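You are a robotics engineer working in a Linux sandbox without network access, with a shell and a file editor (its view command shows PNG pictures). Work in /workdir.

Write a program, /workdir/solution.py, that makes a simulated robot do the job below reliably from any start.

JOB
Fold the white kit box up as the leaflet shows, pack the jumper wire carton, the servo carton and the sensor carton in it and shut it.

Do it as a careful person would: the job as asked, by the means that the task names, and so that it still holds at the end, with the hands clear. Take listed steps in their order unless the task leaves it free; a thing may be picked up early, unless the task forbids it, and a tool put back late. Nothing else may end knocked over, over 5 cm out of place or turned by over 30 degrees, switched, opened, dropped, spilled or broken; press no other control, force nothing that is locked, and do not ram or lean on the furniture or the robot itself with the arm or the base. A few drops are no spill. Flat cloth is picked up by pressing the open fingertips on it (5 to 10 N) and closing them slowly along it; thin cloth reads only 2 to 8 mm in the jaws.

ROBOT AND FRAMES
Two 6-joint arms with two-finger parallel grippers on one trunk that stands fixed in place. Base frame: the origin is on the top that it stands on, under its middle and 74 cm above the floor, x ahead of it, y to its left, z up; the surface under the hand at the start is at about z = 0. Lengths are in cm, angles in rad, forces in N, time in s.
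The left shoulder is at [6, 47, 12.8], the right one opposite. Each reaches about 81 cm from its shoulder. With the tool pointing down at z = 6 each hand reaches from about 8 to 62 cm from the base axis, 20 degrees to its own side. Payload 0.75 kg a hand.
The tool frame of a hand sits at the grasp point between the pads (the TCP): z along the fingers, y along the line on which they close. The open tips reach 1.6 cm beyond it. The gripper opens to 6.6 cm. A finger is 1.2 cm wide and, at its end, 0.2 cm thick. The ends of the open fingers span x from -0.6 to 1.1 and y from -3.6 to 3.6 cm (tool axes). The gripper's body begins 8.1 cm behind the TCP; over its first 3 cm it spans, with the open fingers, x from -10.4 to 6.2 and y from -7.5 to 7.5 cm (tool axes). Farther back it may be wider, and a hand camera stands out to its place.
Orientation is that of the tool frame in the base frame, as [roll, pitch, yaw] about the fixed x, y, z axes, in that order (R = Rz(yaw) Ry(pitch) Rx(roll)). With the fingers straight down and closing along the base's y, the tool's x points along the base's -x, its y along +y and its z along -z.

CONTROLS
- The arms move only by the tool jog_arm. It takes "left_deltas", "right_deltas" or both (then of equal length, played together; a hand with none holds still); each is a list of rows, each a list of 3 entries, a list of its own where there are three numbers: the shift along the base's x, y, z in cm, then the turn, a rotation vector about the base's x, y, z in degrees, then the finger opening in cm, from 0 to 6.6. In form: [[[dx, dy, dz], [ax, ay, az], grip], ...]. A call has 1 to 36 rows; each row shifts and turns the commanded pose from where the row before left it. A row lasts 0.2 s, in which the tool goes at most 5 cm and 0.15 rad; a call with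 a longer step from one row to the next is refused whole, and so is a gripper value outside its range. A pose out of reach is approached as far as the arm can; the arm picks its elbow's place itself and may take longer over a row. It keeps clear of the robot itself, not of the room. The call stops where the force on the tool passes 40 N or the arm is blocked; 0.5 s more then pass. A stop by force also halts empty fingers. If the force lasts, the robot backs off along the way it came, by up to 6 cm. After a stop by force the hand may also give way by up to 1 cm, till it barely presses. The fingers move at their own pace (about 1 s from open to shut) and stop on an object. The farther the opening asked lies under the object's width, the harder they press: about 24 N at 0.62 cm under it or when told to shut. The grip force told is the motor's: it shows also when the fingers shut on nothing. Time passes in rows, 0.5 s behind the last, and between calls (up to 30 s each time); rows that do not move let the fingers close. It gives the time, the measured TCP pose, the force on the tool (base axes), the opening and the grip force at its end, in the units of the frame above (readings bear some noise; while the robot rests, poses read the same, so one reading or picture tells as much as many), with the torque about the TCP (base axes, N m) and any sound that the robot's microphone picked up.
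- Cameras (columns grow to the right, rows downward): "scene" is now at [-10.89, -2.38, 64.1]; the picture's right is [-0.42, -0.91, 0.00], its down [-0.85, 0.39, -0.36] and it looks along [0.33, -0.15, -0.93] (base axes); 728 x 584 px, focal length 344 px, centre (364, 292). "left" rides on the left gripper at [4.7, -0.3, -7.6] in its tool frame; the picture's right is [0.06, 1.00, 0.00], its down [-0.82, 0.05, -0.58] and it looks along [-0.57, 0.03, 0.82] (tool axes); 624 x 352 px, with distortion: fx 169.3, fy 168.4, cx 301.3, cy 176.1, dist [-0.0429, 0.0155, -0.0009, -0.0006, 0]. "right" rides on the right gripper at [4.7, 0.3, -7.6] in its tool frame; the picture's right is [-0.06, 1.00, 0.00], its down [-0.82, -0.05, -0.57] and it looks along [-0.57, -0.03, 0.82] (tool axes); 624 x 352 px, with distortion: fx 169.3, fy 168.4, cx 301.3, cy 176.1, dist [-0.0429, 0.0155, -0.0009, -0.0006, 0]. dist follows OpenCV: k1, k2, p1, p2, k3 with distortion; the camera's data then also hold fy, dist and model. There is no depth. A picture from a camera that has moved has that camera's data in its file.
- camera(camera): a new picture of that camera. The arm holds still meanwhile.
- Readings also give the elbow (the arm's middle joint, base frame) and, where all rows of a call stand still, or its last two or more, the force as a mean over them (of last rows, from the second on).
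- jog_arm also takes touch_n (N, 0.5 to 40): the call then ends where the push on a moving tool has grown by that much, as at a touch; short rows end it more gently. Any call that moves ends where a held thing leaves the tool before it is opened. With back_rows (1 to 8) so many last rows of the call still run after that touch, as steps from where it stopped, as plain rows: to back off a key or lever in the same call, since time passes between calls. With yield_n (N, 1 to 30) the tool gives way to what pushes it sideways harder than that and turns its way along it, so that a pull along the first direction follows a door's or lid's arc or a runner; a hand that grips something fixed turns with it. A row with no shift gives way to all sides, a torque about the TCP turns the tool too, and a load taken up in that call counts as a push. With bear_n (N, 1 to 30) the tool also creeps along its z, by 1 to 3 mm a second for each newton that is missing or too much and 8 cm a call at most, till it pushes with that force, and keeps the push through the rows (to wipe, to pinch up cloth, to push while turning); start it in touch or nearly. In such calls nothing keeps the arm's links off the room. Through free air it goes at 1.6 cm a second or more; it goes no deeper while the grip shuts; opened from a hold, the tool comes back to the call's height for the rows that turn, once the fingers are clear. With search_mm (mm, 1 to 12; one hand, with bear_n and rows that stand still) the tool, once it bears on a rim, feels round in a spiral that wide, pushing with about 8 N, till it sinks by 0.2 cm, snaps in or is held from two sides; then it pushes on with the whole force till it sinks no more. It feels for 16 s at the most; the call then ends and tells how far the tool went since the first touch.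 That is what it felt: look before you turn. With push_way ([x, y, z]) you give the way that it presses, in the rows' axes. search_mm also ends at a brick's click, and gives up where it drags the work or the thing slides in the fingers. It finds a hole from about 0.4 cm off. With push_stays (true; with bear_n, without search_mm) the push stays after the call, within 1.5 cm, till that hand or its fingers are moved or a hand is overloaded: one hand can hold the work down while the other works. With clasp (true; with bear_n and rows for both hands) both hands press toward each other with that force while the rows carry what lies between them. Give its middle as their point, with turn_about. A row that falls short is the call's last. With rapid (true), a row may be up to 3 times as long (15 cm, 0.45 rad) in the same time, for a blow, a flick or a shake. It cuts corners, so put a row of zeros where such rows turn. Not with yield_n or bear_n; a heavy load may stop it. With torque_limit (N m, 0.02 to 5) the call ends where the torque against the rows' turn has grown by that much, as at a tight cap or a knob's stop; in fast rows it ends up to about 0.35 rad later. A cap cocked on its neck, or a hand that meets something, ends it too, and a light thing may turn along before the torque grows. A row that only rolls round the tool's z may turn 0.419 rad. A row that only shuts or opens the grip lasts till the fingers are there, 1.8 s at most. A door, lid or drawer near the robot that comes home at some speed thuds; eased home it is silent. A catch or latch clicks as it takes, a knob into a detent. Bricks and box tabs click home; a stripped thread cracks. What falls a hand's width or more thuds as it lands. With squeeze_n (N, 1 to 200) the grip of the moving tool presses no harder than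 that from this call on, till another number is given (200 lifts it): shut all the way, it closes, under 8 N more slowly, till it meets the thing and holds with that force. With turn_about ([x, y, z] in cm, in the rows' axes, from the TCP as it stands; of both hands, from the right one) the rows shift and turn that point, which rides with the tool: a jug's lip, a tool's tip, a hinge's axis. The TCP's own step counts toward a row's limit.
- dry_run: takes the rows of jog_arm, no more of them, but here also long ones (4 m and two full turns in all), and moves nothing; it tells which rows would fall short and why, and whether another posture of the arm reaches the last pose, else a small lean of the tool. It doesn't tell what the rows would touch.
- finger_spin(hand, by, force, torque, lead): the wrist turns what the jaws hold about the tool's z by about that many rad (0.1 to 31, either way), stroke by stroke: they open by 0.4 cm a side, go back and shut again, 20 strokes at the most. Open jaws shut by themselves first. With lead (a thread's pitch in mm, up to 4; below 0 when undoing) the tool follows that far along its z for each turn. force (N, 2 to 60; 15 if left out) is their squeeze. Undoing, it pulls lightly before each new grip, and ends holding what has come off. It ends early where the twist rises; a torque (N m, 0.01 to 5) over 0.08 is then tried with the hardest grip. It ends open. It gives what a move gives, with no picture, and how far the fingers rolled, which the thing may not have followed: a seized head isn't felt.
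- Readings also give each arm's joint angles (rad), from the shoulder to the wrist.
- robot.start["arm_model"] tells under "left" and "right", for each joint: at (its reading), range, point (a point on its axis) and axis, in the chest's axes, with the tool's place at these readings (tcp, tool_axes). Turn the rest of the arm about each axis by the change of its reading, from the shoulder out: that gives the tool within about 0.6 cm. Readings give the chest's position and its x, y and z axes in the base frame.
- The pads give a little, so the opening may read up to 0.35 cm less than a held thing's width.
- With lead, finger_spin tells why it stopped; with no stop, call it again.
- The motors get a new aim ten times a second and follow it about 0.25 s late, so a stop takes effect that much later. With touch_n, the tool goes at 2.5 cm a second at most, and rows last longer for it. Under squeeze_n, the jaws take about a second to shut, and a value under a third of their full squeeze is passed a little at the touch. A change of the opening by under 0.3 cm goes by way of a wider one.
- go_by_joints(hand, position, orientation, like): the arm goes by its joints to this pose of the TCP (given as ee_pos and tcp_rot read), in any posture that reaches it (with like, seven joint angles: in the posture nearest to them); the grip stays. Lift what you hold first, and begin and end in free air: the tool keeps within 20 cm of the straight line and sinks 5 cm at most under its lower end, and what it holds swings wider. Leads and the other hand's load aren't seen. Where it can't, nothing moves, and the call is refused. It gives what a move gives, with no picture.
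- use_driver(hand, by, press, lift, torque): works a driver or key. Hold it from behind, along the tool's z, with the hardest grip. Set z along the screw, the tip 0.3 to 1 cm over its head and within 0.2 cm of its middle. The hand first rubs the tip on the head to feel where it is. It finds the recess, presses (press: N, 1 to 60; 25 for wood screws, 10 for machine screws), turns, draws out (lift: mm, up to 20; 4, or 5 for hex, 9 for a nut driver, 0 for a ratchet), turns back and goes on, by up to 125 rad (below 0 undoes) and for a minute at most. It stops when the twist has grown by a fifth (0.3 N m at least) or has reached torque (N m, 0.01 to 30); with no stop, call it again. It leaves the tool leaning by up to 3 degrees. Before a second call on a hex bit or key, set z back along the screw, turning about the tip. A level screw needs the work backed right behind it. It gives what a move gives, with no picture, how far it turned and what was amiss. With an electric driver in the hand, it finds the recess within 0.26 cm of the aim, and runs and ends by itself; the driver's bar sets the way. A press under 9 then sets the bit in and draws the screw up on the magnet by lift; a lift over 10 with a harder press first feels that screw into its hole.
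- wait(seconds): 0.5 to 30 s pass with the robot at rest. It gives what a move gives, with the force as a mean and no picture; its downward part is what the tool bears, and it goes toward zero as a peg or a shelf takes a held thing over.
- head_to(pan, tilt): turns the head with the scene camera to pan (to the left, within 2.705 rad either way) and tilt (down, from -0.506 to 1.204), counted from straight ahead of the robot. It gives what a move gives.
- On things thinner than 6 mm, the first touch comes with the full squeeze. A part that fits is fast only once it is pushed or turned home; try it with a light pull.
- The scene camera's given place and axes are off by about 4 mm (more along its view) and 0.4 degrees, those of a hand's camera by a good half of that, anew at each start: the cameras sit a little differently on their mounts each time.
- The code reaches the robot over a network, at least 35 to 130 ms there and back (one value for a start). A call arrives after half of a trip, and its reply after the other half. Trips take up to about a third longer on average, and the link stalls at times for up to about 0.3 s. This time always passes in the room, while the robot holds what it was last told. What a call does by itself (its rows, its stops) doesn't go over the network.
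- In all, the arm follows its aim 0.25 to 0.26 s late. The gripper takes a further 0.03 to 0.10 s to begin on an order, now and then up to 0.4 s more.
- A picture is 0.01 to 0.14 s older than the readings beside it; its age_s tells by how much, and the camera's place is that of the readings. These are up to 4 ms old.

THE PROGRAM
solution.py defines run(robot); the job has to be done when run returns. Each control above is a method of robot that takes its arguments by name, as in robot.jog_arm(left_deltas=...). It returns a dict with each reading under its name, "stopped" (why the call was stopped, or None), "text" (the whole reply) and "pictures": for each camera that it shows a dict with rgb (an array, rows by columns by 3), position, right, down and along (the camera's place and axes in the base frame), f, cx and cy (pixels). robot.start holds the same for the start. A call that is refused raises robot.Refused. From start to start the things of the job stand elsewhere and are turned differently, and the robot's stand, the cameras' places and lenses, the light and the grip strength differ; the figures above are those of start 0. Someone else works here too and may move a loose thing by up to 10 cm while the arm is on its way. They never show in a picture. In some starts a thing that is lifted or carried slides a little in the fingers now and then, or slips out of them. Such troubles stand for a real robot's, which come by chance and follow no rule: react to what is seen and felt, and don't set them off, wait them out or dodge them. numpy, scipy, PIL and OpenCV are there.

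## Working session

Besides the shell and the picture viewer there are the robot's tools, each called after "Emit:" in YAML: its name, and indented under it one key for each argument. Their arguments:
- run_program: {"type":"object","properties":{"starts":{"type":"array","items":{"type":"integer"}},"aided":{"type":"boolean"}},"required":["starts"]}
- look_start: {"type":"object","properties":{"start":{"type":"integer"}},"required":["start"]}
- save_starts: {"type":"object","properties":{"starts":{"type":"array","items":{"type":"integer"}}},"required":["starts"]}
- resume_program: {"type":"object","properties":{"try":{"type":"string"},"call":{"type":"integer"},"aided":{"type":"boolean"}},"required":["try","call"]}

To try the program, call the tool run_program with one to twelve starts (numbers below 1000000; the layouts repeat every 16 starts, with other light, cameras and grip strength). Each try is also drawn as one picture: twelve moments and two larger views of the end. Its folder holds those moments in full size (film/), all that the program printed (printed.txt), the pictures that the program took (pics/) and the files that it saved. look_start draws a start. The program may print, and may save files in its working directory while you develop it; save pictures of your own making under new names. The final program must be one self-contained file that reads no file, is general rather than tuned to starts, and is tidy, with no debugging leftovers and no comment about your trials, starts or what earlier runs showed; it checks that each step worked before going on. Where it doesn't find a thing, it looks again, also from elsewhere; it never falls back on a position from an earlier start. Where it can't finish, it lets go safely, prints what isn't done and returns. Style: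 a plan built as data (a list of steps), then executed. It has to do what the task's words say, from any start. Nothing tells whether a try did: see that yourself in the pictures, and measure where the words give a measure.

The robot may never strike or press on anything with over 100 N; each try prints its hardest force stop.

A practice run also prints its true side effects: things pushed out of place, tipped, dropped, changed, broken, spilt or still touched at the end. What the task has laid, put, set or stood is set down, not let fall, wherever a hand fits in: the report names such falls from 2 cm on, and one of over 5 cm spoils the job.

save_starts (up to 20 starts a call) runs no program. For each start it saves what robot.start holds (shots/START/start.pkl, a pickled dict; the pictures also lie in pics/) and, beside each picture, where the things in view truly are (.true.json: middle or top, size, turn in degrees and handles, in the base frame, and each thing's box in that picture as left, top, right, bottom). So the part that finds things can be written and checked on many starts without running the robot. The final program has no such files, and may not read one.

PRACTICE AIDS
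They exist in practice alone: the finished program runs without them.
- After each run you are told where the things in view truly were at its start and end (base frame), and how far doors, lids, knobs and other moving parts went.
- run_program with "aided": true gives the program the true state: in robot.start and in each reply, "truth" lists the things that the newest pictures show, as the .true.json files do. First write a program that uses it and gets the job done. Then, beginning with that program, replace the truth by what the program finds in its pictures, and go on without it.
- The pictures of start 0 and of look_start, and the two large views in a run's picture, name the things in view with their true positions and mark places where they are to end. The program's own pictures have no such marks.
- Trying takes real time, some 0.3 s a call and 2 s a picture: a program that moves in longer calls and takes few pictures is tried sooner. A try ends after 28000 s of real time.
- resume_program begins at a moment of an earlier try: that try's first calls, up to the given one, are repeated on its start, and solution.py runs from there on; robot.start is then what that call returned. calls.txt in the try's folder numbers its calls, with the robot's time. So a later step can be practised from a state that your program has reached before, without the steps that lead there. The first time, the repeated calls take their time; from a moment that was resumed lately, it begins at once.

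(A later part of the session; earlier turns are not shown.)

Emit:
run_program:
  starts: [49,50,51,52,53,54,56,57,58,60,61,63]
  aided: true

```text
start 49: the program ran to its end; ended at 1706 s after 749 calls; force stops 0; side effects: none; picture: runs/074_start49/film.png
truly, at the start (base frame, cm): white kit box middle [12.0, -20.1, 0.2], turned -157.0 degrees; jumper wire carton middle [14.5, 23.1, 0.9], turned -7.0 degrees; white kit box inside top [12.1, -20.2, 0.3], turned -157.0 degrees; servo carton middle [21.1, 3.2, 1.0], turned -105.0 degrees; sensor carton middle [13.0, 10.6, 1.0], turned 10.0 degrees; white kit box left back ear middle [27.1, -25.9, 0.2], turned to 0.0 degrees (shut 90.0, open 0.0); white kit box left lid wing middle [30.4, -36.5, 0.2], turned to 0.0 degrees (shut 90.0, open 0.0); white kit box left side middle [22.8, -15.6, 0.2], turned to 0.0 degrees (shut 90.0, open 0.0); white kit box left front ear middle [18.5, -5.2, 0.2], turned to -0.0 degrees (shut 90.0, open 0.0); white kit box back wall middle [16.3, -30.4, 0.2], turned to -0.0 degrees (shut 90.0, open 0.0); white kit box lid middle [20.4, -40.3, 0.2], turned to 0.0 degrees (shut 90.0, open 0.0); white kit box lid flap middle [24.3, -49.8, 0.2], turned to 0.0 degrees (shut 90.0, open 0.0); white kit box inner wall middle [5.5, -4.4, 0.2], turned to -0.0 degrees (shut 90.0, open 0.0); white kit box wall top middle [6.6, -7.0, 0.2], turned to -0.0 degrees (shut 90.0, open 0.0); white kit box front wall middle [7.7, -9.7, 0.2], turned to -0.0 degrees (shut 90.0, open 0.0); white kit box right back ear middle [5.5, -34.9, 0.2], turned to 0.0 degrees (shut 90.0, open 0.0)
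truly, at the end (base frame, cm): white kit box middle [22.5, 15.0, 0.2], turned -180.0 degrees; white kit box wall top middle [22.5, 23.3, 5.2], turned to 94.1 degrees (shut 90.0, open 0.0); white kit box front wall middle [22.5, 23.7, 2.7], turned to 89.5 degrees (shut 90.0, open 0.0); white kit box inner wall middle [22.5, 22.9, 2.7], turned to 85.1 degrees (shut 90.0, open 0.0); white kit box lid flap middle [22.5, 22.5, 2.5], turned to 85.2 degrees (shut 90.0, open 0.0); white kit box lid middle [22.5, 14.3, 4.9], turned to 94.5 degrees (shut 90.0, open 0.0); white kit box left side middle [31.7, 15.0, 2.7], turned to 90.0 degrees (shut 90.0, open 0.0); white kit box right side middle [13.3, 14.9, 2.7], turned to 89.9 degrees (shut 90.0, open 0.0); white kit box right lid wing middle [14.1, 14.5, 3.0], turned to 99.6 degrees (shut 90.0, open 0.0); white kit box back wall middle [22.5, 6.2, 2.7], turned to 87.7 degrees (shut 90.0, open 0.0)
truly, parts that move: white kit box left back ear turns from 90 (shut) to 0 (open) degrees: 0 at the start, -73.9 to 151.3 on the way, 89.5 at the end; white kit box left lid wing turns from 90 (shut) to 0 (open) degrees: 0 at the start, 0 to 169.1 on the way, 101.1 at the end; white kit box left side turns from 90 (shut) to 0 (open) degrees: 0 at the start, 0 to 159.4 on the way, 90 at the end; white kit box left front ear turns from 90 (shut) to 0 (open) degrees: -0 at the start, -73.9 to 149.6 on the way, 89.6 at the end; white kit box back wall turns from 90 (shut) to 0 (open) degrees: -0 at the start, -0.8 to 90.5 on the way, 87.7 at the end; white kit box lid turns from 90 (shut) to 0 (open) degrees: 0 at the start, -1.5 to 94.6 on the way, 94.5 at the end; white kit box lid flap turns from 90 (shut) to 0 (open) degrees: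 0 at the start, 0 to 122.7 on the way, 85.2 at the end; white kit box inner wall turns from 90 (shut) to 0 (open) degrees: -0 at the start, -0 to 109.5 on the way, 85.1 at the end

start 50: the program ran to its end; ended at 1252 s after 486 calls; force stops 0; side effects: none; picture: runs/074_start50/film.png
truly, at the start (base frame, cm): white kit box middle [16.5, 3.7, 0.2], turned 4.0 degrees; jumper wire carton middle [16.5, -28.4, 0.9], turned -87.0 degrees; white kit box inside top [16.5, 3.9, 0.3], turned 4.0 degrees; servo carton middle [24.2, -41.4, 1.0], turned 143.0 degrees; sensor carton middle [4.3, -17.5, 1.0], turned -93.0 degrees; white kit box right side middle [28.2, 4.5, 0.2], turned to 0.0 degrees (shut 90.0, open 0.0); white kit box right front ear middle [28.9, -6.8, 0.2], turned to -0.0 degrees (shut 90.0, open 0.0); box leaflet middle [42.5, 15.5, 13.3], turned -95.0 degrees; white kit box front wall middle [17.2, -7.5, 0.2], turned to -0.0 degrees (shut 90.0, open 0.0); white kit box wall top middle [17.4, -10.4, 0.2], turned to -0.0 degrees (shut 90.0, open 0.0); white kit box right back ear middle [27.4, 15.6, 0.2], turned to 0.0 degrees (shut 90.0, open 0.0); white kit box inner wall middle [17.6, -13.2, 0.2], turned to -0.0 degrees (shut 90.0, open 0.0); white kit box back wall middle [15.8, 14.9, 0.2], turned to -0.0 degrees (shut 90.0, open 0.0); white kit box left side middle [4.8, 2.9, 0.2], turned to 0.0 degrees (shut 90.0, open 0.0); white kit box left front ear middle [5.5, -8.3, 0.2], turned to -0.0 degrees (shut 90.0, open 0.0); white kit box right lid wing middle [25.7, 26.6, 0.2], turned to 0.0 degrees (shut 90.0, open 0.0)
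truly, at the end (base frame, cm): white kit box inside top [21.2, -18.5, 0.3], turned 4.0 degrees; white kit box wall top middle [21.8, -27.0, 5.2], turned to 93.9 degrees (shut 90.0, open 0.0); white kit box front wall middle [21.8, -27.4, 2.7], turned to 89.5 degrees (shut 90.0, open 0.0); white kit box inner wall middle [21.8, -26.7, 2.7], turned to 85.3 degrees (shut 90.0, open 0.0); white kit box lid flap middle [21.8, -26.2, 2.5], turned to 85.2 degrees (shut 90.0, open 0.0); label printer power button middle [48.1, -50.2, 8.3], slid to -0.0 (shut 0.0, open 0.2); white kit box lid middle [21.2, -18.0, 4.9], turned to 94.6 degrees (shut 90.0, open 0.0); white kit box left side middle [12.1, -19.4, 2.7], turned to 90.1 degrees (shut 90.0, open 0.0); white kit box left lid wing middle [12.9, -18.9, 3.0], turned to 100.6 degrees (shut 90.0, open 0.0); white kit box right lid wing middle [29.5, -17.6, 3.0], turned to 101.0 degrees (shut 90.0, open 0.0); white kit box right side middle [30.3, -18.0, 2.7], turned to 90.1 degrees (shut 90.0, open 0.0); box leaflet middle [42.5, 15.5, 13.3], turned -95.0 degrees; label printer middle [56.9, -47.0, 6.5], turned -92.0 degrees; white kit box back wall middle [20.6, -10.0, 2.7], turned to 87.7 degrees (shut 90.0, open 0.0)
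truly, parts that move: white kit box right side turns from 90 (shut) to 0 (open) degrees: 0 at the start, 0 to 156.6 on the way, 90.1 at the end; white kit box right front ear turns from 90 (shut) to 0 (open) degrees: -0 at the start, -64.7 to 150.4 on the way, 89.6 at the end; white kit box front wall turns from 90 (shut) to 0 (open) degrees: -0 at the start, -0.1 to 90.6 on the way, 89.5 at the end; white kit box wall top turns from 90 (shut) to 0 (open) degrees: -0 at the start, -0 to 97.8 on the way, 93.9 at the end; white kit box right back ear turns from 90 (shut) to 0 (open) degrees: 0 at the start, -64.7 to 150.3 on the way, 89.5 at the end; white kit box inner wall turns from 90 (shut) to 0 (open) degrees: -0 at the start, -0 to 111.9 on the way, 85.3 at the end; white kit box back wall turns from 90 (shut) to 0 (open) degrees: -0 at the start, -0.8 to 90.5 on the way, 87.7 at the end; white kit box left side turns from 90 (shut) to 0 (open) degrees: 0 at the start, 0 to 157.7 on the way, 90.1 at the end

start 51: the program ran to its end; ended at 1448 s after 542 calls; force stops 1, the hardest at 40 N; side effects: none; picture: runs/074_start51/film.png
truly, at the start (base frame, cm): white kit box middle [2.7, 16.0, 0.2], turned -1.0 degrees; jumper wire carton middle [12.3, -14.5, 0.9], turned 128.0 degrees; white kit box inside top [2.7, 16.2, 0.3], turned -1.0 degrees; servo carton middle [1.5, -11.5, 1.0], turned 18.0 degrees; sensor carton middle [26.1, 2.4, 1.0], turned -97.0 degrees; box leaflet middle [44.7, 7.4, 13.3], turned -84.0 degrees; white kit box right front ear middle [14.3, 4.6, 0.2], turned to -0.0 degrees (shut 90.0, open 0.0); white kit box right side middle [14.5, 15.9, 0.2], turned to 0.0 degrees (shut 90.0, open 0.0);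 white kit box wall top middle [2.6, 1.9, 0.2], turned to -0.0 degrees (shut 90.0, open 0.0); white kit box inner wall middle [2.6, -1.0, 0.2], turned to -0.0 degrees (shut 90.0, open 0.0); white kit box front wall middle [2.6, 4.8, 0.2], turned to -0.0 degrees (shut 90.0, open 0.0); white kit box right back ear middle [14.5, 27.0, 0.2], turned to 0.0 degrees (shut 90.0, open 0.0); white kit box right lid wing middle [13.6, 38.1, 0.2], turned to 0.0 degrees (shut 90.0, open 0.0); eighth socket switch middle [63.5, 48.5, 33.7], turned to 7.0 degrees (shut -7.0, open 7.0); seventh socket switch middle [63.5, 51.5, 33.7], turned to -7.0 degrees (shut -7.0, open 7.0); white kit box lid middle [2.9, 37.9, 0.2], turned to 0.0 degrees (shut 90.0, open 0.0)
truly, at the end (base frame, cm): white kit box inside top [20.4, -11.9, 0.3], turned 3.0 degrees; label printer power button middle [43.1, -35.2, 8.3], slid to -0.0 (shut 0.0, open 0.2); white kit box wall top middle [20.8, -20.4, 5.2], turned to 93.6 degrees (shut 90.0, open 0.0); white kit box front wall middle [20.9, -20.7, 2.7], turned to 89.5 degrees (shut 90.0, open 0.0); white kit box inner wall middle [20.8, -20.0, 2.7], turned to 85.6 degrees (shut 90.0, open 0.0); white kit box lid flap middle [20.8, -19.5, 2.5], turned to 85.1 degrees (shut 90.0, open 0.0); label printer middle [51.9, -32.0, 6.5], turned -92.0 degrees; white kit box lid middle [20.4, -11.3, 4.9], turned to 94.6 degrees (shut 90.0, open 0.0); white kit box left side middle [11.3, -12.5, 2.7], turned to 90.0 degrees (shut 90.0, open 0.0); white kit box left lid wing middle [12.1, -12.0, 3.0], turned to 100.2 degrees (shut 90.0, open 0.0); white kit box right side middle [29.6, -11.6, 2.7], turned to 90.0 degrees (shut 90.0, open 0.0); white kit box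 right lid wing middle [28.8, -11.2, 2.9], turned to 97.5 degrees (shut 90.0, open 0.0)
truly, parts that move: white kit box right front ear turns from 90 (shut) to 0 (open) degrees: -0 at the start, -66.5 to 150.1 on the way, 89.9 at the end; white kit box right side turns from 90 (shut) to 0 (open) degrees: 0 at the start, 0 to 157.1 on the way, 90 at the end; white kit box wall top turns from 90 (shut) to 0 (open) degrees: -0 at the start, -0.2 to 98.2 on the way, 93.6 at the end; white kit box inner wall turns from 90 (shut) to 0 (open) degrees: -0 at the start, -0 to 109.9 on the way, 85.6 at the end; white kit box front wall turns from 90 (shut) to 0 (open) degrees: -0 at the start, -0.8 to 90.5 on the way, 89.5 at the end; white kit box right back ear turns from 90 (shut) to 0 (open) degrees: 0 at the start, -66.5 to 150.6 on the way, 89.5 at the end; white kit box right lid wing turns from 90 (shut) to 0 (open) degrees: 0 at the start, 0 to 162.9 on the way, 97.5 at the end; eighth socket switch turns from -7 (shut) to 7 (open) degrees: 7 at the start, 7 to 7 on the way, 7 at the end

start 52: the program ran to its end; ended at 1384 s after 557 calls; force stops 0; side effects: none; picture: runs/074_start52/film.png
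truly, at the start (base frame, cm): white kit box middle [11.0, -17.4, 0.2], turned 172.0 degrees; jumper wire carton middle [14.4, 15.8, 0.9], turned -82.0 degrees; white kit box inside top [11.0, -17.6, 0.3], turned 172.0 degrees; servo carton middle [23.2, 10.0, 1.0], turned -98.0 degrees; sensor carton middle [0.9, 11.0, 1.0], turned 93.0 degrees; white kit box left front ear middle [24.2, -7.9, 0.2], turned to -0.0 degrees (shut 90.0, open 0.0); white kit box left side middle [22.6, -19.1, 0.2], turned to 0.0 degrees (shut 90.0, open 0.0); white kit box left back ear middle [21.0, -30.1, 0.2], turned to 0.0 degrees (shut 90.0, open 0.0); white kit box inner wall middle [13.4, -0.6, 0.2], turned to -0.0 degrees (shut 90.0, open 0.0); white kit box wall top middle [13.0, -3.4, 0.2], turned to -0.0 degrees (shut 90.0, open 0.0); white kit box front wall middle [12.6, -6.3, 0.2], turned to -0.0 degrees (shut 90.0, open 0.0); white kit box left lid wing middle [18.4, -40.9, 0.2], turned to 0.0 degrees (shut 90.0, open 0.0); white kit box back wall middle [9.4, -28.5, 0.2], turned to -0.0 degrees (shut 90.0, open 0.0); white kit box lid middle [7.9, -39.1, 0.2], turned to 0.0 degrees (shut 90.0, open 0.0); white kit box right front ear middle [1.0, -4.6, 0.2], turned to -0.0 degrees (shut 90.0, open 0.0); white kit box right side middle [-0.6, -15.7, 0.2], turned to 0.0 degrees (shut 90.0, open 0.0)
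truly, at the end (base frame, cm): white kit box middle [21.3, 13.4, 0.2], turned -179.0 degrees; white kit box wall top middle [21.2, 21.8, 5.2], turned to 94.1 degrees (shut 90.0, open 0.0); white kit box front wall middle [21.2, 22.1, 2.7], turned to 89.5 degrees (shut 90.0, open 0.0); white kit box inner wall middle [21.2, 21.4, 2.7], turned to 85.1 degrees (shut 90.0, open 0.0); white kit box lid flap middle [21.2, 20.9, 2.6], turned to 85.6 degrees (shut 90.0, open 0.0); white kit box lid middle [21.3, 12.7, 5.0], turned to 94.2 degrees (shut 90.0, open 0.0); white kit box left side middle [30.5, 13.5, 2.7], turned to 90.2 degrees (shut 90.0, open 0.0); white kit box right lid wing middle [13.0, 12.9, 3.0], turned to 101.4 degrees (shut 90.0, open 0.0); white kit box right side middle [12.2, 13.3, 2.7], turned to 90.0 degrees (shut 90.0, open 0.0)
truly, parts that move: white kit box left front ear turns from 90 (shut) to 0 (open) degrees: -0 at the start, -75.3 to 149.5 on the way, 89.6 at the end; white kit box left side turns from 90 (shut) to 0 (open) degrees: 0 at the start, 0 to 159.9 on the way, 90.2 at the end; white kit box left back ear turns from 90 (shut) to 0 (open) degrees: 0 at the start, -75.2 to 152.1 on the way, 90.1 at the end; white kit box inner wall turns from 90 (shut) to 0 (open) degrees: -0 at the start, -1.1 to 110.6 on the way, 85.1 at the end; white kit box wall top turns from 90 (shut) to 0 (open) degrees: -0 at the start, -0.3 to 98 on the way, 94.1 at the end; white kit box front wall turns from 90 (shut) to 0 (open) degrees: -0 at the start, -4 to 90.6 on the way, 89.5 at the end; white kit box left lid wing turns from 90 (shut) to 0 (open) degrees: 0 at the start, 0 to 166.7 on the way, 99.7 at the end; white kit box back wall turns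 from 90 (shut) to 0 (open) degrees: -0 at the start, -1.6 to 90.5 on the way, 87.7 at the end

start 53: the program ran to its end; ended at 632 s after 306 calls; force stops 1, the hardest at 40 N; side effects: pack box is still touched; picture: runs/074_start53/film.png
truly, at the start (base frame, cm): white kit box middle [16.8, -18.5, 0.2], turned 156.0 degrees; jumper wire carton middle [9.8, 24.4, 0.9], turned -130.0 degrees; white kit box inside top [16.7, -18.7, 0.3], turned 156.0 degrees; servo carton middle [24.3, 13.1, 1.0], turned 72.0 degrees; sensor carton middle [0.3, 14.8, 1.0], turned 107.0 degrees; white kit box left front ear middle [32.0, -12.9, 0.2], turned to -0.0 degrees (shut 90.0, open 0.0); white kit box front wall middle [21.3, -8.2, 0.2], turned to -0.0 degrees (shut 90.0, open 0.0); white kit box wall top middle [22.4, -5.6, 0.2], turned to -0.0 degrees (shut 90.0, open 0.0); white kit box left side middle [27.5, -23.2, 0.2], turned to 0.0 degrees (shut 90.0, open 0.0); white kit box inner wall middle [23.6, -3.0, 0.2], turned to -0.0 degrees (shut 90.0, open 0.0); white kit box left back ear middle [23.1, -33.5, 0.2], turned to 0.0 degrees (shut 90.0, open 0.0); white kit box right front ear middle [10.6, -3.5, 0.2], turned to -0.0 degrees (shut 90.0, open 0.0); white kit box back wall middle [12.3, -28.8, 0.2], turned to -0.0 degrees (shut 90.0, open 0.0); white kit box right side middle [6.1, -13.9, 0.2], turned to 0.0 degrees (shut 90.0, open 0.0); white kit box right back ear middle [1.6, -24.1, 0.2], turned to 0.0 degrees (shut 90.0, open 0.0); white kit box left lid wing middle [17.7, -43.2, 0.2], turned to 0.0 degrees (shut 90.0, open 0.0)
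truly, at the end (base frame, cm): white kit box middle [22.6, -13.8, 0.2], turned 175.0 degrees; jumper wire carton middle [9.8, 24.4, 0.9], turned -130.0 degrees; white kit box inside top [22.6, -14.0, 0.3], turned 175.0 degrees; servo carton middle [24.3, 13.1, 1.0], turned 72.0 degrees; sensor carton middle [0.3, 14.8, 1.0], turned 107.0 degrees; white kit box right side middle [10.9, -12.8, 0.2], turned to 0.1 degrees (shut 90.0, open 0.0); white kit box left side middle [31.5, -14.6, 2.7], turned to 95.0 degrees (shut 90.0, open 0.0); white kit box right back ear middle [10.0, -24.0, 0.2], turned to 0.2 degrees (shut 90.0, open 0.0); white kit box back wall middle [21.7, -25.0, 0.2], turned to 0.0 degrees (shut 90.0, open 0.0); white kit box left back ear middle [32.5, -25.2, 2.9], turned to -40.5 degrees (shut 90.0, open 0.0); white kit box front wall middle [23.6, -2.7, 0.2], turned to 0.4 degrees (shut 90.0, open 0.0); white kit box left front ear middle [34.0, -4.0, 2.8], turned to -32.5 degrees (shut 90.0, open 0.0); white kit box right front ear middle [11.9, -1.6, 0.2], turned to 0.6 degrees (shut 90.0, open 0.0); white kit box wall top middle [23.8, 0.2, 0.2], turned to -0.1 degrees (shut 90.0, open 0.0); white kit box right lid wing middle [10.1, -35.1, 0.2], turned to 0.0 degrees (shut 90.0, open 0.0); white kit box lid middle [20.8, -35.7, 0.2], turned to -0.0 degrees (shut 90.0, open 0.0)
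truly, parts that move: white kit box left front ear turns from 90 (shut) to 0 (open) degrees: -0 at the start, -71.6 to -0 on the way, -32.5 at the end; white kit box front wall turns from 90 (shut) to 0 (open) degrees: -0 at the start, -0 to 2.2 on the way, 0.4 at the end; white kit box wall top turns from 90 (shut) to 0 (open) degrees: -0 at the start, -0.1 to -0 on the way, -0.1 at the end; white kit box left side turns from 90 (shut) to 0 (open) degrees: 0 at the start, 0 to 158.7 on the way, 95 at the end; white kit box inner wall turns from 90 (shut) to 0 (open) degrees: -0 at the start, -0.1 to -0 on the way, -0.1 at the end; white kit box left back ear turns from 90 (shut) to 0 (open) degrees: 0 at the start, -71.5 to 0.1 on the way, -40.5 at the end; white kit box right front ear turns from 90 (shut) to 0 (open) degrees: -0 at the start, -0 to 0.8 on the way, 0.6 at the end; white kit box back wall turns from 90 (shut) to 0 (open) degrees: -0 at the start, -1.2 to 1.1 on the way, 0 at the end

start 54: the program ran to its end; ended at 1149 s after 445 calls; force stops 0; side effects: none; picture: runs/074_start54/film.png
truly, at the start (base frame, cm): white kit box middle [25.4, 4.9, 0.2], turned -19.0 degrees; jumper wire carton middle [-0.2, -17.0, 0.9], turned -109.0 degrees; white kit box inside top [25.5, 5.1, 0.3], turned -19.0 degrees; servo carton middle [24.9, -26.6, 1.0], turned 128.0 degrees; sensor carton middle [34.3, -16.8, 1.0], turned 23.0 degrees; white kit box right side middle [36.4, 1.0, 0.2], turned to -0.0 degrees (shut 90.0, open 0.0); white kit box front wall middle [21.7, -5.7, 0.2], turned to 0.0 degrees (shut 90.0, open 0.0); white kit box right front ear middle [32.7, -9.6, 0.2], turned to -0.0 degrees (shut 90.0, open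 0.0); label printer power button middle [48.1, -40.2, 8.3], slid to -0.0 (shut 0.0, open 0.2); white kit box wall top middle [20.7, -8.4, 0.2], turned to 0.0 degrees (shut 90.0, open 0.0); white kit box inner wall middle [19.8, -11.1, 0.2], turned to 0.0 degrees (shut 90.0, open 0.0); white kit box back wall middle [29.1, 15.5, 0.2], turned to -0.0 degrees (shut 90.0, open 0.0); white kit box right back ear middle [40.1, 11.6, 0.2], turned to 0.0 degrees (shut 90.0, open 0.0); white kit box left side middle [14.3, 8.8, 0.2], turned to 0.0 degrees (shut 90.0, open 0.0); white kit box left front ear middle [10.6, -1.8, 0.2], turned to 0.0 degrees (shut 90.0, open 0.0); label printer middle [56.9, -37.0, 6.5], turned -92.0 degrees
truly, at the end (base frame, cm): white kit box middle [22.9, -8.3, 0.2], turned -2.0 degrees; white kit box inside top [22.9, -8.1, 0.3], turned -2.0 degrees; label printer power button middle [48.1, -40.2, 8.3], slid to -0.0 (shut 0.0, open 0.2); white kit box wall top middle [22.6, -16.7, 5.2], turned to 94.8 degrees (shut 90.0, open 0.0); white kit box front wall middle [22.6, -17.0, 2.7], turned to 89.5 degrees (shut 90.0, open 0.0); white kit box inner wall middle [22.6, -16.3, 2.7], turned to 84.3 degrees (shut 90.0, open 0.0); white kit box lid flap middle [22.6, -15.8, 2.9], turned to 86.6 degrees (shut 90.0, open 0.0); label printer middle [56.9, -37.0, 6.5], turned -92.0 degrees; white kit box lid middle [22.9, -7.6, 5.1], turned to 93.2 degrees (shut 90.0, open 0.0); white kit box right lid wing middle [31.2, -8.2, 3.2], turned to 101.8 degrees (shut 90.0, open 0.0); white kit box right side middle [32.0, -8.6, 2.7], turned to 90.2 degrees (shut 90.0, open 0.0); white kit box left lid wing middle [14.5, -7.6, 3.2], turned to 99.3 degrees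 (shut 90.0, open 0.0); white kit box left side middle [13.7, -8.0, 2.7], turned to 90.1 degrees (shut 90.0, open 0.0)
truly, parts that move: white kit box right side turns from 90 (shut) to 0 (open) degrees: -0 at the start, -0 to 160.6 on the way, 90.2 at the end; white kit box front wall turns from 90 (shut) to 0 (open) degrees: 0 at the start, -0.1 to 90.5 on the way, 89.5 at the end; white kit box right front ear turns from 90 (shut) to 0 (open) degrees: -0 at the start, -77.5 to 149.7 on the way, 89.6 at the end; label printer power button slides from 0 (shut) to 2 (open) mm: -0 at the start, -0 to -0 on the way, -0 at the end; white kit box wall top turns from 90 (shut) to 0 (open) degrees: 0 at the start, 0 to 97.4 on the way, 94.8 at the end; white kit box inner wall turns from 90 (shut) to 0 (open) degrees: 0 at the start, -1.1 to 110.2 on the way, 84.3 at the end; white kit box back wall turns from 90 (shut) to 0 (open) degrees: -0 at the start, -1.7 to 90.5 on the way, 87.6 at the end; white kit box right back ear turns from 90 (shut) to 0 (open) degrees: 0 at the start, -77.5 to 151.3 on the way, 89.5 at the end

start 56: the program ran to its end; ended at 588 s after 228 calls; force stops 0; side effects: pack box is still touched; picture: runs/074_start56/film.png
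truly, at the start (base frame, cm): white kit box middle [16.2, 4.1, 0.2], turned 2.0 degrees; jumper wire carton middle [15.5, -23.6, 0.9], turned 105.0 degrees; white kit box inside top [16.2, 4.3, 0.3], turned 2.0 degrees; servo carton middle [3.6, -19.5, 1.0], turned -101.0 degrees; sensor carton middle [27.7, -23.1, 1.0], turned 96.0 degrees; white kit box right front ear middle [28.3, -6.7, 0.2], turned to -0.0 degrees (shut 90.0, open 0.0); white kit box right side middle [27.9, 4.6, 0.2], turned to 0.0 degrees (shut 90.0, open 0.0); white kit box front wall middle [16.6, -7.1, 0.2], turned to -0.0 degrees (shut 90.0, open 0.0); white kit box wall top middle [16.8, -10.0, 0.2], turned to 0.0 degrees (shut 90.0, open 0.0); white kit box inner wall middle [16.9, -12.9, 0.2], turned to 0.0 degrees (shut 90.0, open 0.0); white kit box right back ear middle [27.4, 15.7, 0.2], turned to 0.0 degrees (shut 90.0, open 0.0); box leaflet middle [43.9, 20.5, 13.3], turned -102.0 degrees; white kit box back wall middle [15.7, 15.3, 0.2], turned to 0.0 degrees (shut 90.0, open 0.0); white kit box left front ear middle [5.0, -7.7, 0.2], turned to -0.0 degrees (shut 90.0, open 0.0); white kit box left side middle [4.5, 3.6, 0.2], turned to -0.0 degrees (shut 90.0, open 0.0); label printer power button middle [48.1, -40.2, 8.3], slid to -0.0 (shut 0.0, open 0.2)
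truly, at the end (base frame, cm): white kit box middle [12.8, 19.6, 0.2], turned 13.0 degrees; jumper wire carton middle [15.5, -23.6, 0.9], turned 105.0 degrees; white kit box inside top [12.7, 19.7, 0.3], turned 13.0 degrees; servo carton middle [3.6, -19.5, 1.0], turned -101.0 degrees; sensor carton middle [27.7, -23.1, 1.0], turned 96.0 degrees; white kit box right side middle [24.2, 22.2, 0.2], turned to 0.2 degrees (shut 90.0, open 0.0); white kit box right back ear middle [21.6, 33.1, 0.2], turned to 0.2 degrees (shut 90.0, open 0.0); white kit box left side middle [4.1, 17.5, 2.7], turned to 95.2 degrees (shut 90.0, open 0.0); white kit box back wall middle [10.2, 30.5, 0.2], turned to 0.0 degrees (shut 90.0, open 0.0); white kit box left back ear middle [-0.1, 27.3, 2.9], turned to -40.8 degrees (shut 90.0, open 0.0); white kit box front wall middle [15.3, 8.6, 0.2], turned to 0.1 degrees (shut 90.0, open 0.0); white kit box left front ear middle [5.0, 6.7, 2.8], turned to -32.8 degrees (shut 90.0, open 0.0); white kit box right front ear middle [26.7, 11.3, 0.2], turned to 0.2 degrees (shut 90.0, open 0.0); white kit box wall top middle [16.0, 5.8, 0.2], turned to -0.0 degrees (shut 90.0, open 0.0); white kit box right lid wing middle [18.1, 43.7, 0.2], turned to 0.1 degrees (shut 90.0, open 0.0); white kit box lid middle [7.7, 40.9, 0.2], turned to -0.0 degrees (shut 90.0, open 0.0)
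truly, parts that move: white kit box right front ear turns from 90 (shut) to 0 (open) degrees: -0 at the start, -0 to 0.3 on the way, 0.2 at the end; white kit box right side turns from 90 (shut) to 0 (open) degrees: 0 at the start, 0 to 0.2 on the way, 0.2 at the end; white kit box front wall turns from 90 (shut) to 0 (open) degrees: -0 at the start, -0 to 0.3 on the way, 0.1 at the end; white kit box wall top turns from 90 (shut) to 0 (open) degrees: 0 at the start, 0 to 0 on the way, -0 at the end; white kit box inner wall turns from 90 (shut) to 0 (open) degrees: 0 at the start, 0 to 0 on the way, -0 at the end; white kit box right back ear turns from 90 (shut) to 0 (open) degrees: 0 at the start, 0 to 0.2 on the way, 0.2 at the end; white kit box back wall turns from 90 (shut) to 0 (open) degrees: 0 at the start, -0.4 to 0.2 on the way, 0 at the end; white kit box left front ear turns from 90 (shut) to 0 (open) degrees: -0 at the start, -72.7 to -0 on the way, -32.8 at the end

start 57: the program ran to its end; ended at 1598 s after 706 calls; force stops 1, the hardest at 40 N; side effects: none; picture: runs/074_start57/film.png
truly, at the start (base frame, cm): white kit box middle [5.8, 18.9, 0.2], turned 21.0 degrees; jumper wire carton middle [5.4, -13.5, 0.9], turned -39.0 degrees; white kit box inside top [5.8, 19.0, 0.3], turned 21.0 degrees; servo carton middle [9.8, -23.6, 1.0], turned 174.0 degrees; sensor carton middle [31.8, -8.1, 1.0], turned -96.0 degrees; box leaflet middle [36.7, 23.8, 13.3], turned -94.0 degrees; white kit box right front ear middle [20.8, 12.5, 0.2], turned to -0.0 degrees (shut 90.0, open 0.0); white kit box inner wall middle [11.9, 3.0, 0.2], turned to -0.0 degrees (shut 90.0, open 0.0); white kit box right side middle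 [16.8, 23.0, 0.2], turned to 0.0 degrees (shut 90.0, open 0.0); white kit box wall top middle [10.9, 5.7, 0.2], turned to -0.0 degrees (shut 90.0, open 0.0); white kit box front wall middle [9.8, 8.4, 0.2], turned to -0.0 degrees (shut 90.0, open 0.0); label printer middle [51.9, -32.0, 6.5], turned -92.0 degrees; white kit box right back ear middle [12.8, 33.5, 0.2], turned to 0.0 degrees (shut 90.0, open 0.0); white kit box left front ear middle [-1.1, 4.2, 0.2], turned to -0.0 degrees (shut 90.0, open 0.0); white kit box back wall middle [1.8, 29.4, 0.2], turned to -0.0 degrees (shut 90.0, open 0.0); white kit box left side middle [-5.1, 14.7, 0.2], turned to 0.0 degrees (shut 90.0, open 0.0)
truly, at the end (base frame, cm): white kit box middle [22.0, -19.2, 0.2], turned 19.0 degrees; white kit box inside top [22.0, -19.1, 0.3], turned 19.0 degrees; white kit box wall top middle [24.8, -27.1, 5.2], turned to 94.7 degrees (shut 90.0, open 0.0); white kit box front wall middle [24.9, -27.4, 2.7], turned to 89.5 degrees (shut 90.0, open 0.0); white kit box inner wall middle [24.7, -26.8, 2.7], turned to 84.5 degrees (shut 90.0, open 0.0); white kit box lid flap middle [24.5, -26.3, 2.7], turned to 86.0 degrees (shut 90.0, open 0.0); label printer power button middle [43.1, -35.2, 8.3], slid to -0.0 (shut 0.0, open 0.2); box leaflet middle [36.7, 23.8, 13.3], turned -94.0 degrees; white kit box left side middle [13.4, -22.3, 2.7], turned to 89.9 degrees (shut 90.0, open 0.0); white kit box left lid wing middle [14.0, -21.6, 3.1], turned to 99.7 degrees (shut 90.0, open 0.0); white kit box lid middle [21.8, -18.6, 5.0], turned to 93.8 degrees (shut 90.0, open 0.0); white kit box right lid wing middle [29.8, -16.1, 3.1], turned to 100.9 degrees (shut 90.0, open 0.0); white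 kit box right side middle [30.7, -16.2, 2.7], turned to 89.9 degrees (shut 90.0, open 0.0); label printer middle [51.9, -32.0, 6.5], turned -92.0 degrees; white kit box left back ear middle [13.3, -13.4, 2.7], turned to 89.5 degrees (shut 90.0, open 0.0); white kit box back wall middle [19.2, -11.0, 2.7], turned to 87.7 degrees (shut 90.0, open 0.0)
truly, parts that move: white kit box right front ear turns from 90 (shut) to 0 (open) degrees: -0 at the start, -75.9 to 149.8 on the way, 89.6 at the end; white kit box inner wall turns from 90 (shut) to 0 (open) degrees: -0 at the start, -0 to 110.7 on the way, 84.5 at the end; white kit box right side turns from 90 (shut) to 0 (open) degrees: 0 at the start, 0 to 160.1 on the way, 89.9 at the end; white kit box wall top turns from 90 (shut) to 0 (open) degrees: -0 at the start, -0 to 97.3 on the way, 94.7 at the end; white kit box front wall turns from 90 (shut) to 0 (open) degrees: -0 at the start, -0.1 to 90.5 on the way, 89.5 at the end; white kit box right back ear turns from 90 (shut) to 0 (open) degrees: 0 at the start, -75.8 to 150.3 on the way, 89.5 at the end; white kit box left front ear turns from 90 (shut) to 0 (open) degrees: -0 at the start, -74 to 149.4 on the way, 89.6 at the end; white kit box back wall turns from 90 (shut) to 0 (open) degrees: -0 at the start, -3.7 to 90.5 on the way, 87.7 at the end

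start 58: the program ran to its end; ended at 1349 s after 551 calls; force stops 0; side effects: none; picture: runs/074_start58/film.png
truly, at the start (base frame, cm): white kit box middle [14.5, -20.1, 0.2], turned -155.0 degrees; jumper wire carton middle [1.6, 15.2, 0.9], turned -109.0 degrees; white kit box inside top [14.6, -20.2, 0.3], turned -155.0 degrees; servo carton middle [17.4, 7.2, 1.0], turned 154.0 degrees; sensor carton middle [30.9, 11.1, 1.0], turned 46.0 degrees; white kit box left back ear middle [29.8, -25.2, 0.2], turned to 0.0 degrees (shut 90.0, open 0.0); white kit box left front ear middle [20.3, -4.9, 0.2], turned to -0.0 degrees (shut 90.0, open 0.0); white kit box left lid wing middle [33.6, -35.7, 0.2], turned to 0.0 degrees (shut 90.0, open 0.0); white kit box left side middle [25.1, -15.1, 0.2], turned to 0.0 degrees (shut 90.0, open 0.0); white kit box back wall middle [19.3, -30.2, 0.2], turned to -0.0 degrees (shut 90.0, open 0.0); white kit box lid middle [23.8, -39.9, 0.2], turned to 0.0 degrees (shut 90.0, open 0.0); white kit box front wall middle [9.7, -9.9, 0.2], turned to -0.0 degrees (shut 90.0, open 0.0); white kit box wall top middle [8.5, -7.3, 0.2], turned to -0.0 degrees (shut 90.0, open 0.0); white kit box inner wall middle [7.3, -4.7, 0.2], turned to -0.0 degrees (shut 90.0, open 0.0); white kit box lid flap middle [28.2, -49.2, 0.2], turned to 0.0 degrees (shut 90.0, open 0.0); white kit box right back ear middle [8.6, -35.2, 0.2], turned to 0.0 degrees (shut 90.0, open 0.0)
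truly, at the end (base frame, cm): white kit box middle [20.7, 7.6, 0.2], turned -177.0 degrees; white kit box inside top [20.8, 7.4, 0.3], turned -177.0 degrees; white kit box wall top middle [20.3, 16.0, 5.2], turned to 94.9 degrees (shut 90.0, open 0.0); white kit box front wall middle [20.3, 16.3, 2.7], turned to 89.5 degrees (shut 90.0, open 0.0); white kit box inner wall middle [20.3, 15.6, 2.7], turned to 84.3 degrees (shut 90.0, open 0.0); white kit box lid flap middle [20.3, 15.1, 2.7], turned to 85.7 degrees (shut 90.0, open 0.0); white kit box lid middle [20.8, 6.9, 5.0], turned to 94.0 degrees (shut 90.0, open 0.0); label printer power button middle [-18.0, 35.2, 8.3], slid to -0.0 (shut 0.0, open 0.2); white kit box left side middle [29.9, 8.1, 2.7], turned to 89.9 degrees (shut 90.0, open 0.0)
truly, parts that move: white kit box left back ear turns from 90 (shut) to 0 (open) degrees: 0 at the start, -75.3 to 151.1 on the way, 89.5 at the end; white kit box left front ear turns from 90 (shut) to 0 (open) degrees: -0 at the start, -75.4 to 149.5 on the way, 89.6 at the end; white kit box left lid wing turns from 90 (shut) to 0 (open) degrees: 0 at the start, 0 to 168.8 on the way, 101 at the end; white kit box left side turns from 90 (shut) to 0 (open) degrees: 0 at the start, 0 to 159.9 on the way, 89.9 at the end; white kit box back wall turns from 90 (shut) to 0 (open) degrees: -0 at the start, -0.6 to 90.5 on the way, 87.7 at the end; white kit box lid turns from 90 (shut) to 0 (open) degrees: 0 at the start, -0.1 to 94 on the way, 94 at the end; white kit box front wall turns from 90 (shut) to 0 (open) degrees: -0 at the start, -0.1 to 90.5 on the way, 89.5 at the end; white kit box wall top turns from 90 (shut) to 0 (open) degrees: -0 at the start, -0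 to 97.3 on the way, 94.9 at the end

start 60: the program ran to its end; ended at 1052 s after 419 calls; force stops 6, the hardest at 45 N; side effects: none; picture: runs/074_start60/film.png
truly, at the start (base frame, cm): white kit box middle [23.5, -13.5, 0.2], turned 177.0 degrees; jumper wire carton middle [20.2, 21.8, 0.9], turned 170.0 degrees; white kit box inside top [23.5, -13.6, 0.3], turned 177.0 degrees; servo carton middle [29.6, 11.6, 1.0], turned 106.0 degrees; sensor carton middle [-0.1, 14.7, 1.0], turned 62.0 degrees; white kit box left front ear middle [35.8, -2.8, 0.2], turned to -0.0 degrees (shut 90.0, open 0.0); white kit box left side middle [35.3, -14.0, 0.2], turned to 0.0 degrees (shut 90.0, open 0.0); white kit box front wall middle [24.1, -2.3, 0.2], turned to -0.0 degrees (shut 90.0, open 0.0); white kit box wall top middle [24.2, 0.6, 0.2], turned to -0.0 degrees (shut 90.0, open 0.0); white kit box inner wall middle [24.3, 3.5, 0.2], turned to -0.0 degrees (shut 90.0, open 0.0); white kit box left back ear middle [34.7, -25.2, 0.2], turned to 0.0 degrees (shut 90.0, open 0.0); white kit box back wall middle [23.0, -24.7, 0.2], turned to -0.0 degrees (shut 90.0, open 0.0); white kit box right front ear middle [12.4, -1.7, 0.2], turned to -0.0 degrees (shut 90.0, open 0.0); white kit box right side middle [11.8, -12.9, 0.2], turned to 0.0 degrees (shut 90.0, open 0.0); white kit box right back ear middle [11.3, -24.1, 0.2], turned to 0.0 degrees (shut 90.0, open 0.0); white kit box left lid wing middle [33.2, -36.2, 0.2], turned to 0.0 degrees (shut 90.0, open 0.0)
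truly, at the end (base frame, cm): white kit box middle [17.7, -5.4, 0.2], turned -176.0 degrees; jumper wire carton middle [20.2, 21.8, 0.9], turned 170.0 degrees; white kit box inside top [17.7, -5.5, 0.3], turned -176.0 degrees; servo carton middle [29.6, 11.6, 1.0], turned 106.0 degrees; sensor carton middle [-0.1, 14.7, 1.0], turned 62.0 degrees; white kit box lid flap middle [19.8, -37.5, 0.2], turned to 0.0 degrees (shut 90.0, open 0.0); white kit box lid middle [19.1, -27.3, 0.2], turned to -0.0 degrees (shut 90.0, open 0.0); white kit box left lid wing middle [29.8, -26.9, 0.2], turned to 0.1 degrees (shut 90.0, open 0.0); white kit box right lid wing middle [8.5, -28.3, 0.2], turned to 0.1 degrees (shut 90.0, open 0.0); white kit box back wall middle [18.5, -16.6, 0.2], turned to 0.0 degrees (shut 90.0, open 0.0); white kit box left back ear middle [24.5, -13.3, 2.7], turned to 89.8 degrees (shut 90.0, open 0.0); white kit box right back ear middle [12.0, -14.1, 2.6], turned to 88.9 degrees (shut 90.0, open 0.0); label printer power button middle [-18.1, 40.2, 8.3], slid to -0.0 (shut 0.0, open 0.2); white kit box wall top middle [17.0, 6.3, 4.5], turned to 56.8 degrees (shut 90.0, open 0.0)
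truly, parts that move: white kit box left front ear turns from 90 (shut) to 0 (open) degrees: -0 at the start, -76 to 150.6 on the way, 89.2 at the end; white kit box left side turns from 90 (shut) to 0 (open) degrees: 0 at the start, 0 to 160.1 on the way, 90.3 at the end; white kit box front wall turns from 90 (shut) to 0 (open) degrees: -0 at the start, -0.1 to 90.7 on the way, 52.2 at the end; white kit box wall top turns from 90 (shut) to 0 (open) degrees: -0 at the start, -0 to 98.1 on the way, 56.8 at the end; white kit box inner wall turns from 90 (shut) to 0 (open) degrees: -0 at the start, -1 to 109.9 on the way, 49.3 at the end; white kit box left back ear turns from 90 (shut) to 0 (open) degrees: 0 at the start, -76 to 150.9 on the way, 89.8 at the end; white kit box back wall turns from 90 (shut) to 0 (open) degrees: -0 at the start, -1.1 to 0.7 on the way, 0 at the end; white kit box right front ear turns from 90 (shut) to 0 (open) degrees: -0 at the start, -72.8 to 149.9 on the way, 89.6 at the end

start 61: the program ran to its end; ended at 1361 s after 533 calls; force stops 1, the hardest at 40 N; side effects: none; picture: runs/074_start61/film.png
truly, at the start (base frame, cm): white kit box middle [18.2, 14.5, 0.2], turned -1.0 degrees; jumper wire carton middle [11.3, -16.4, 0.9], turned -61.0 degrees; white kit box inside top [18.2, 14.6, 0.3], turned -1.0 degrees; servo carton middle [1.3, -18.0, 1.0], turned -139.0 degrees; sensor carton middle [31.7, -15.8, 1.0], turned 161.0 degrees; box leaflet middle [48.7, 17.9, 13.3], turned -70.0 degrees; white kit box right side middle [29.9, 14.3, 0.2], turned to 0.0 degrees (shut 90.0, open 0.0); white kit box right front ear middle [29.8, 3.1, 0.2], turned to -0.0 degrees (shut 90.0, open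 0.0); white kit box right back ear middle [30.1, 25.5, 0.2], turned to 0.0 degrees (shut 90.0, open 0.0); white kit box front wall middle [18.1, 3.2, 0.2], turned to -0.0 degrees (shut 90.0, open 0.0); white kit box wall top middle [18.0, 0.3, 0.2], turned to -0.0 degrees (shut 90.0, open 0.0); white kit box inner wall middle [18.0, -2.5, 0.2], turned to -0.0 degrees (shut 90.0, open 0.0); white kit box back wall middle [18.4, 25.7, 0.2], turned to -0.0 degrees (shut 90.0, open 0.0); label printer power button middle [48.1, -40.2, 8.3], slid to -0.0 (shut 0.0, open 0.2); white kit box right lid wing middle [29.2, 36.6, 0.2], turned to 0.0 degrees (shut 90.0, open 0.0); white kit box left side middle [6.5, 14.6, 0.2], turned to 0.0 degrees (shut 90.0, open 0.0)
truly, at the end (base frame, cm): white kit box middle [24.0, -7.1, 0.2], turned 1.0 degrees; white kit box inside top [24.0, -7.0, 0.3], turned 1.0 degrees; label printer power button middle [48.1, -40.2, 8.3], slid to -0.0 (shut 0.0, open 0.2); white kit box wall top middle [24.2, -15.5, 5.2], turned to 94.8 degrees (shut 90.0, open 0.0); white kit box front wall middle [24.2, -15.8, 2.7], turned to 89.5 degrees (shut 90.0, open 0.0); white kit box inner wall middle [24.2, -15.1, 2.7], turned to 84.4 degrees (shut 90.0, open 0.0); white kit box lid flap middle [24.2, -14.7, 2.5], turned to 85.2 degrees (shut 90.0, open 0.0); label printer middle [56.9, -37.0, 6.5], turned -92.0 degrees; box leaflet middle [48.7, 17.9, 13.3], turned -70.0 degrees; white kit box lid middle [24.0, -6.4, 4.9], turned to 94.5 degrees (shut 90.0, open 0.0); white kit box left side middle [14.9, -7.4, 2.7], turned to 90.0 degrees (shut 90.0, open 0.0); white kit box left lid wing middle [15.6, -6.9, 3.0], turned to 99.3 degrees (shut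 90.0, open 0.0)
truly, parts that move: white kit box right side turns from 90 (shut) to 0 (open) degrees: 0 at the start, 0 to 158.3 on the way, 90 at the end; white kit box right front ear turns from 90 (shut) to 0 (open) degrees: -0 at the start, -70.2 to 150.4 on the way, 89.6 at the end; white kit box right back ear turns from 90 (shut) to 0 (open) degrees: 0 at the start, -70.1 to 151.8 on the way, 89.5 at the end; white kit box front wall turns from 90 (shut) to 0 (open) degrees: -0 at the start, -0.1 to 90.5 on the way, 89.5 at the end; white kit box wall top turns from 90 (shut) to 0 (open) degrees: -0 at the start, -0.7 to 97.4 on the way, 94.8 at the end; white kit box inner wall turns from 90 (shut) to 0 (open) degrees: -0 at the start, -0.6 to 110.5 on the way, 84.4 at the end; white kit box back wall turns from 90 (shut) to 0 (open) degrees: -0 at the start, -0.1 to 90.5 on the way, 87.7 at the end; label printer power button slides from 0 (shut) to 2 (open) mm: -0 at the start, -0 to -0 on the way, -0 at the end

start 63: the program ran to its end; ended at 1843 s after 776 calls; force stops 0; side effects: none; picture: runs/074_start63/film.png
truly, at the start (base frame, cm): white kit box middle [1.4, 18.8, 0.2], turned -9.0 degrees; jumper wire carton middle [16.9, -19.2, 0.9], turned 63.0 degrees; white kit box inside top [1.5, 18.9, 0.3], turned -9.0 degrees; servo carton middle [3.8, -12.8, 1.0], turned -64.0 degrees; sensor carton middle [18.1, -0.1, 1.0], turned -112.0 degrees; box leaflet middle [39.2, 32.3, 13.3], turned -104.0 degrees; label printer power button middle [43.1, -35.2, 8.3], slid to -0.0 (shut 0.0, open 0.2); white kit box right back ear middle [14.7, 28.0, 0.2], turned to 0.0 degrees (shut 90.0, open 0.0); label printer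 middle [51.9, -32.0, 6.5], turned -92.0 degrees; white kit box right front ear middle [11.2, 5.8, 0.2], turned to -0.0 degrees (shut 90.0, open 0.0); white kit box right side middle [13.0, 16.9, 0.2], turned to 0.0 degrees (shut 90.0, open 0.0); white kit box right lid wing middle [15.4, 39.1, 0.2], turned to 0.0 degrees (shut 90.0, open 0.0); white kit box back wall middle [3.2, 29.9, 0.2], turned to -0.0 degrees (shut 90.0, open 0.0); white kit box lid middle [4.8, 40.4, 0.2], turned to 0.0 degrees (shut 90.0, open 0.0); white kit box inner wall middle [-1.2, 2.0, 0.2], turned to -0.0 degrees (shut 90.0, open 0.0); white kit box wall top middle [-0.8, 4.8, 0.2], turned to -0.0 degrees (shut 90.0, open 0.0)
truly, at the end (base frame, cm): white kit box inside top [25.2, -15.2, 0.3], turned 25.0 degrees; box leaflet middle [39.2, 32.3, 13.3], turned -104.0 degrees; white kit box wall top middle [28.8, -22.9, 5.2], turned to 94.8 degrees (shut 90.0, open 0.0); white kit box front wall middle [28.9, -23.2, 2.7], turned to 89.5 degrees (shut 90.0, open 0.0); white kit box inner wall middle [28.6, -22.6, 2.7], turned to 84.4 degrees (shut 90.0, open 0.0); white kit box lid flap middle [28.4, -22.2, 2.6], turned to 85.6 degrees (shut 90.0, open 0.0); white kit box left side middle [17.0, -19.2, 2.7], turned to 89.9 degrees (shut 90.0, open 0.0); white kit box left lid wing middle [17.3, -18.5, 3.0], turned to 94.7 degrees (shut 90.0, open 0.0); white kit box lid middle [25.0, -14.7, 5.0], turned to 94.1 degrees (shut 90.0, open 0.0); label printer middle [51.6, -31.4, 6.5], turned -98.0 degrees; white kit box right lid wing middle [32.6, -11.5, 3.1], turned to 103.1 degrees (shut 90.0, open 0.0); white kit box right side middle [33.6, -11.5, 2.7], turned to 90.0 degrees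 (shut 90.0, open 0.0); white kit box back wall middle [21.6, -7.4, 2.7], turned to 87.7 degrees (shut 90.0, open 0.0)
truly, parts that move: label printer power button slides from 0 (shut) to 2 (open) mm: -0 at the start, -0 to -0 on the way, -0 at the end; white kit box right back ear turns from 90 (shut) to 0 (open) degrees: 0 at the start, -77.7 to 150.4 on the way, 89.5 at the end; white kit box right front ear turns from 90 (shut) to 0 (open) degrees: -0 at the start, -77.7 to 150.5 on the way, 89.6 at the end; white kit box right side turns from 90 (shut) to 0 (open) degrees: 0 at the start, 0 to 160.6 on the way, 90 at the end; white kit box right lid wing turns from 90 (shut) to 0 (open) degrees: 0 at the start, 0 to 172 on the way, 103.1 at the end; white kit box back wall turns from 90 (shut) to 0 (open) degrees: -0 at the start, -3.6 to 90.5 on the way, 87.7 at the end; white kit box lid turns from 90 (shut) to 0 (open) degrees: 0 at the start, -0.3 to 94.1 on the way, 94.1 at the end; white kit box inner wall turns from 90 (shut) to 0 (open) degrees: -0 at the start, -0.2 to 110.5 on the way, 84.4 at the end
```

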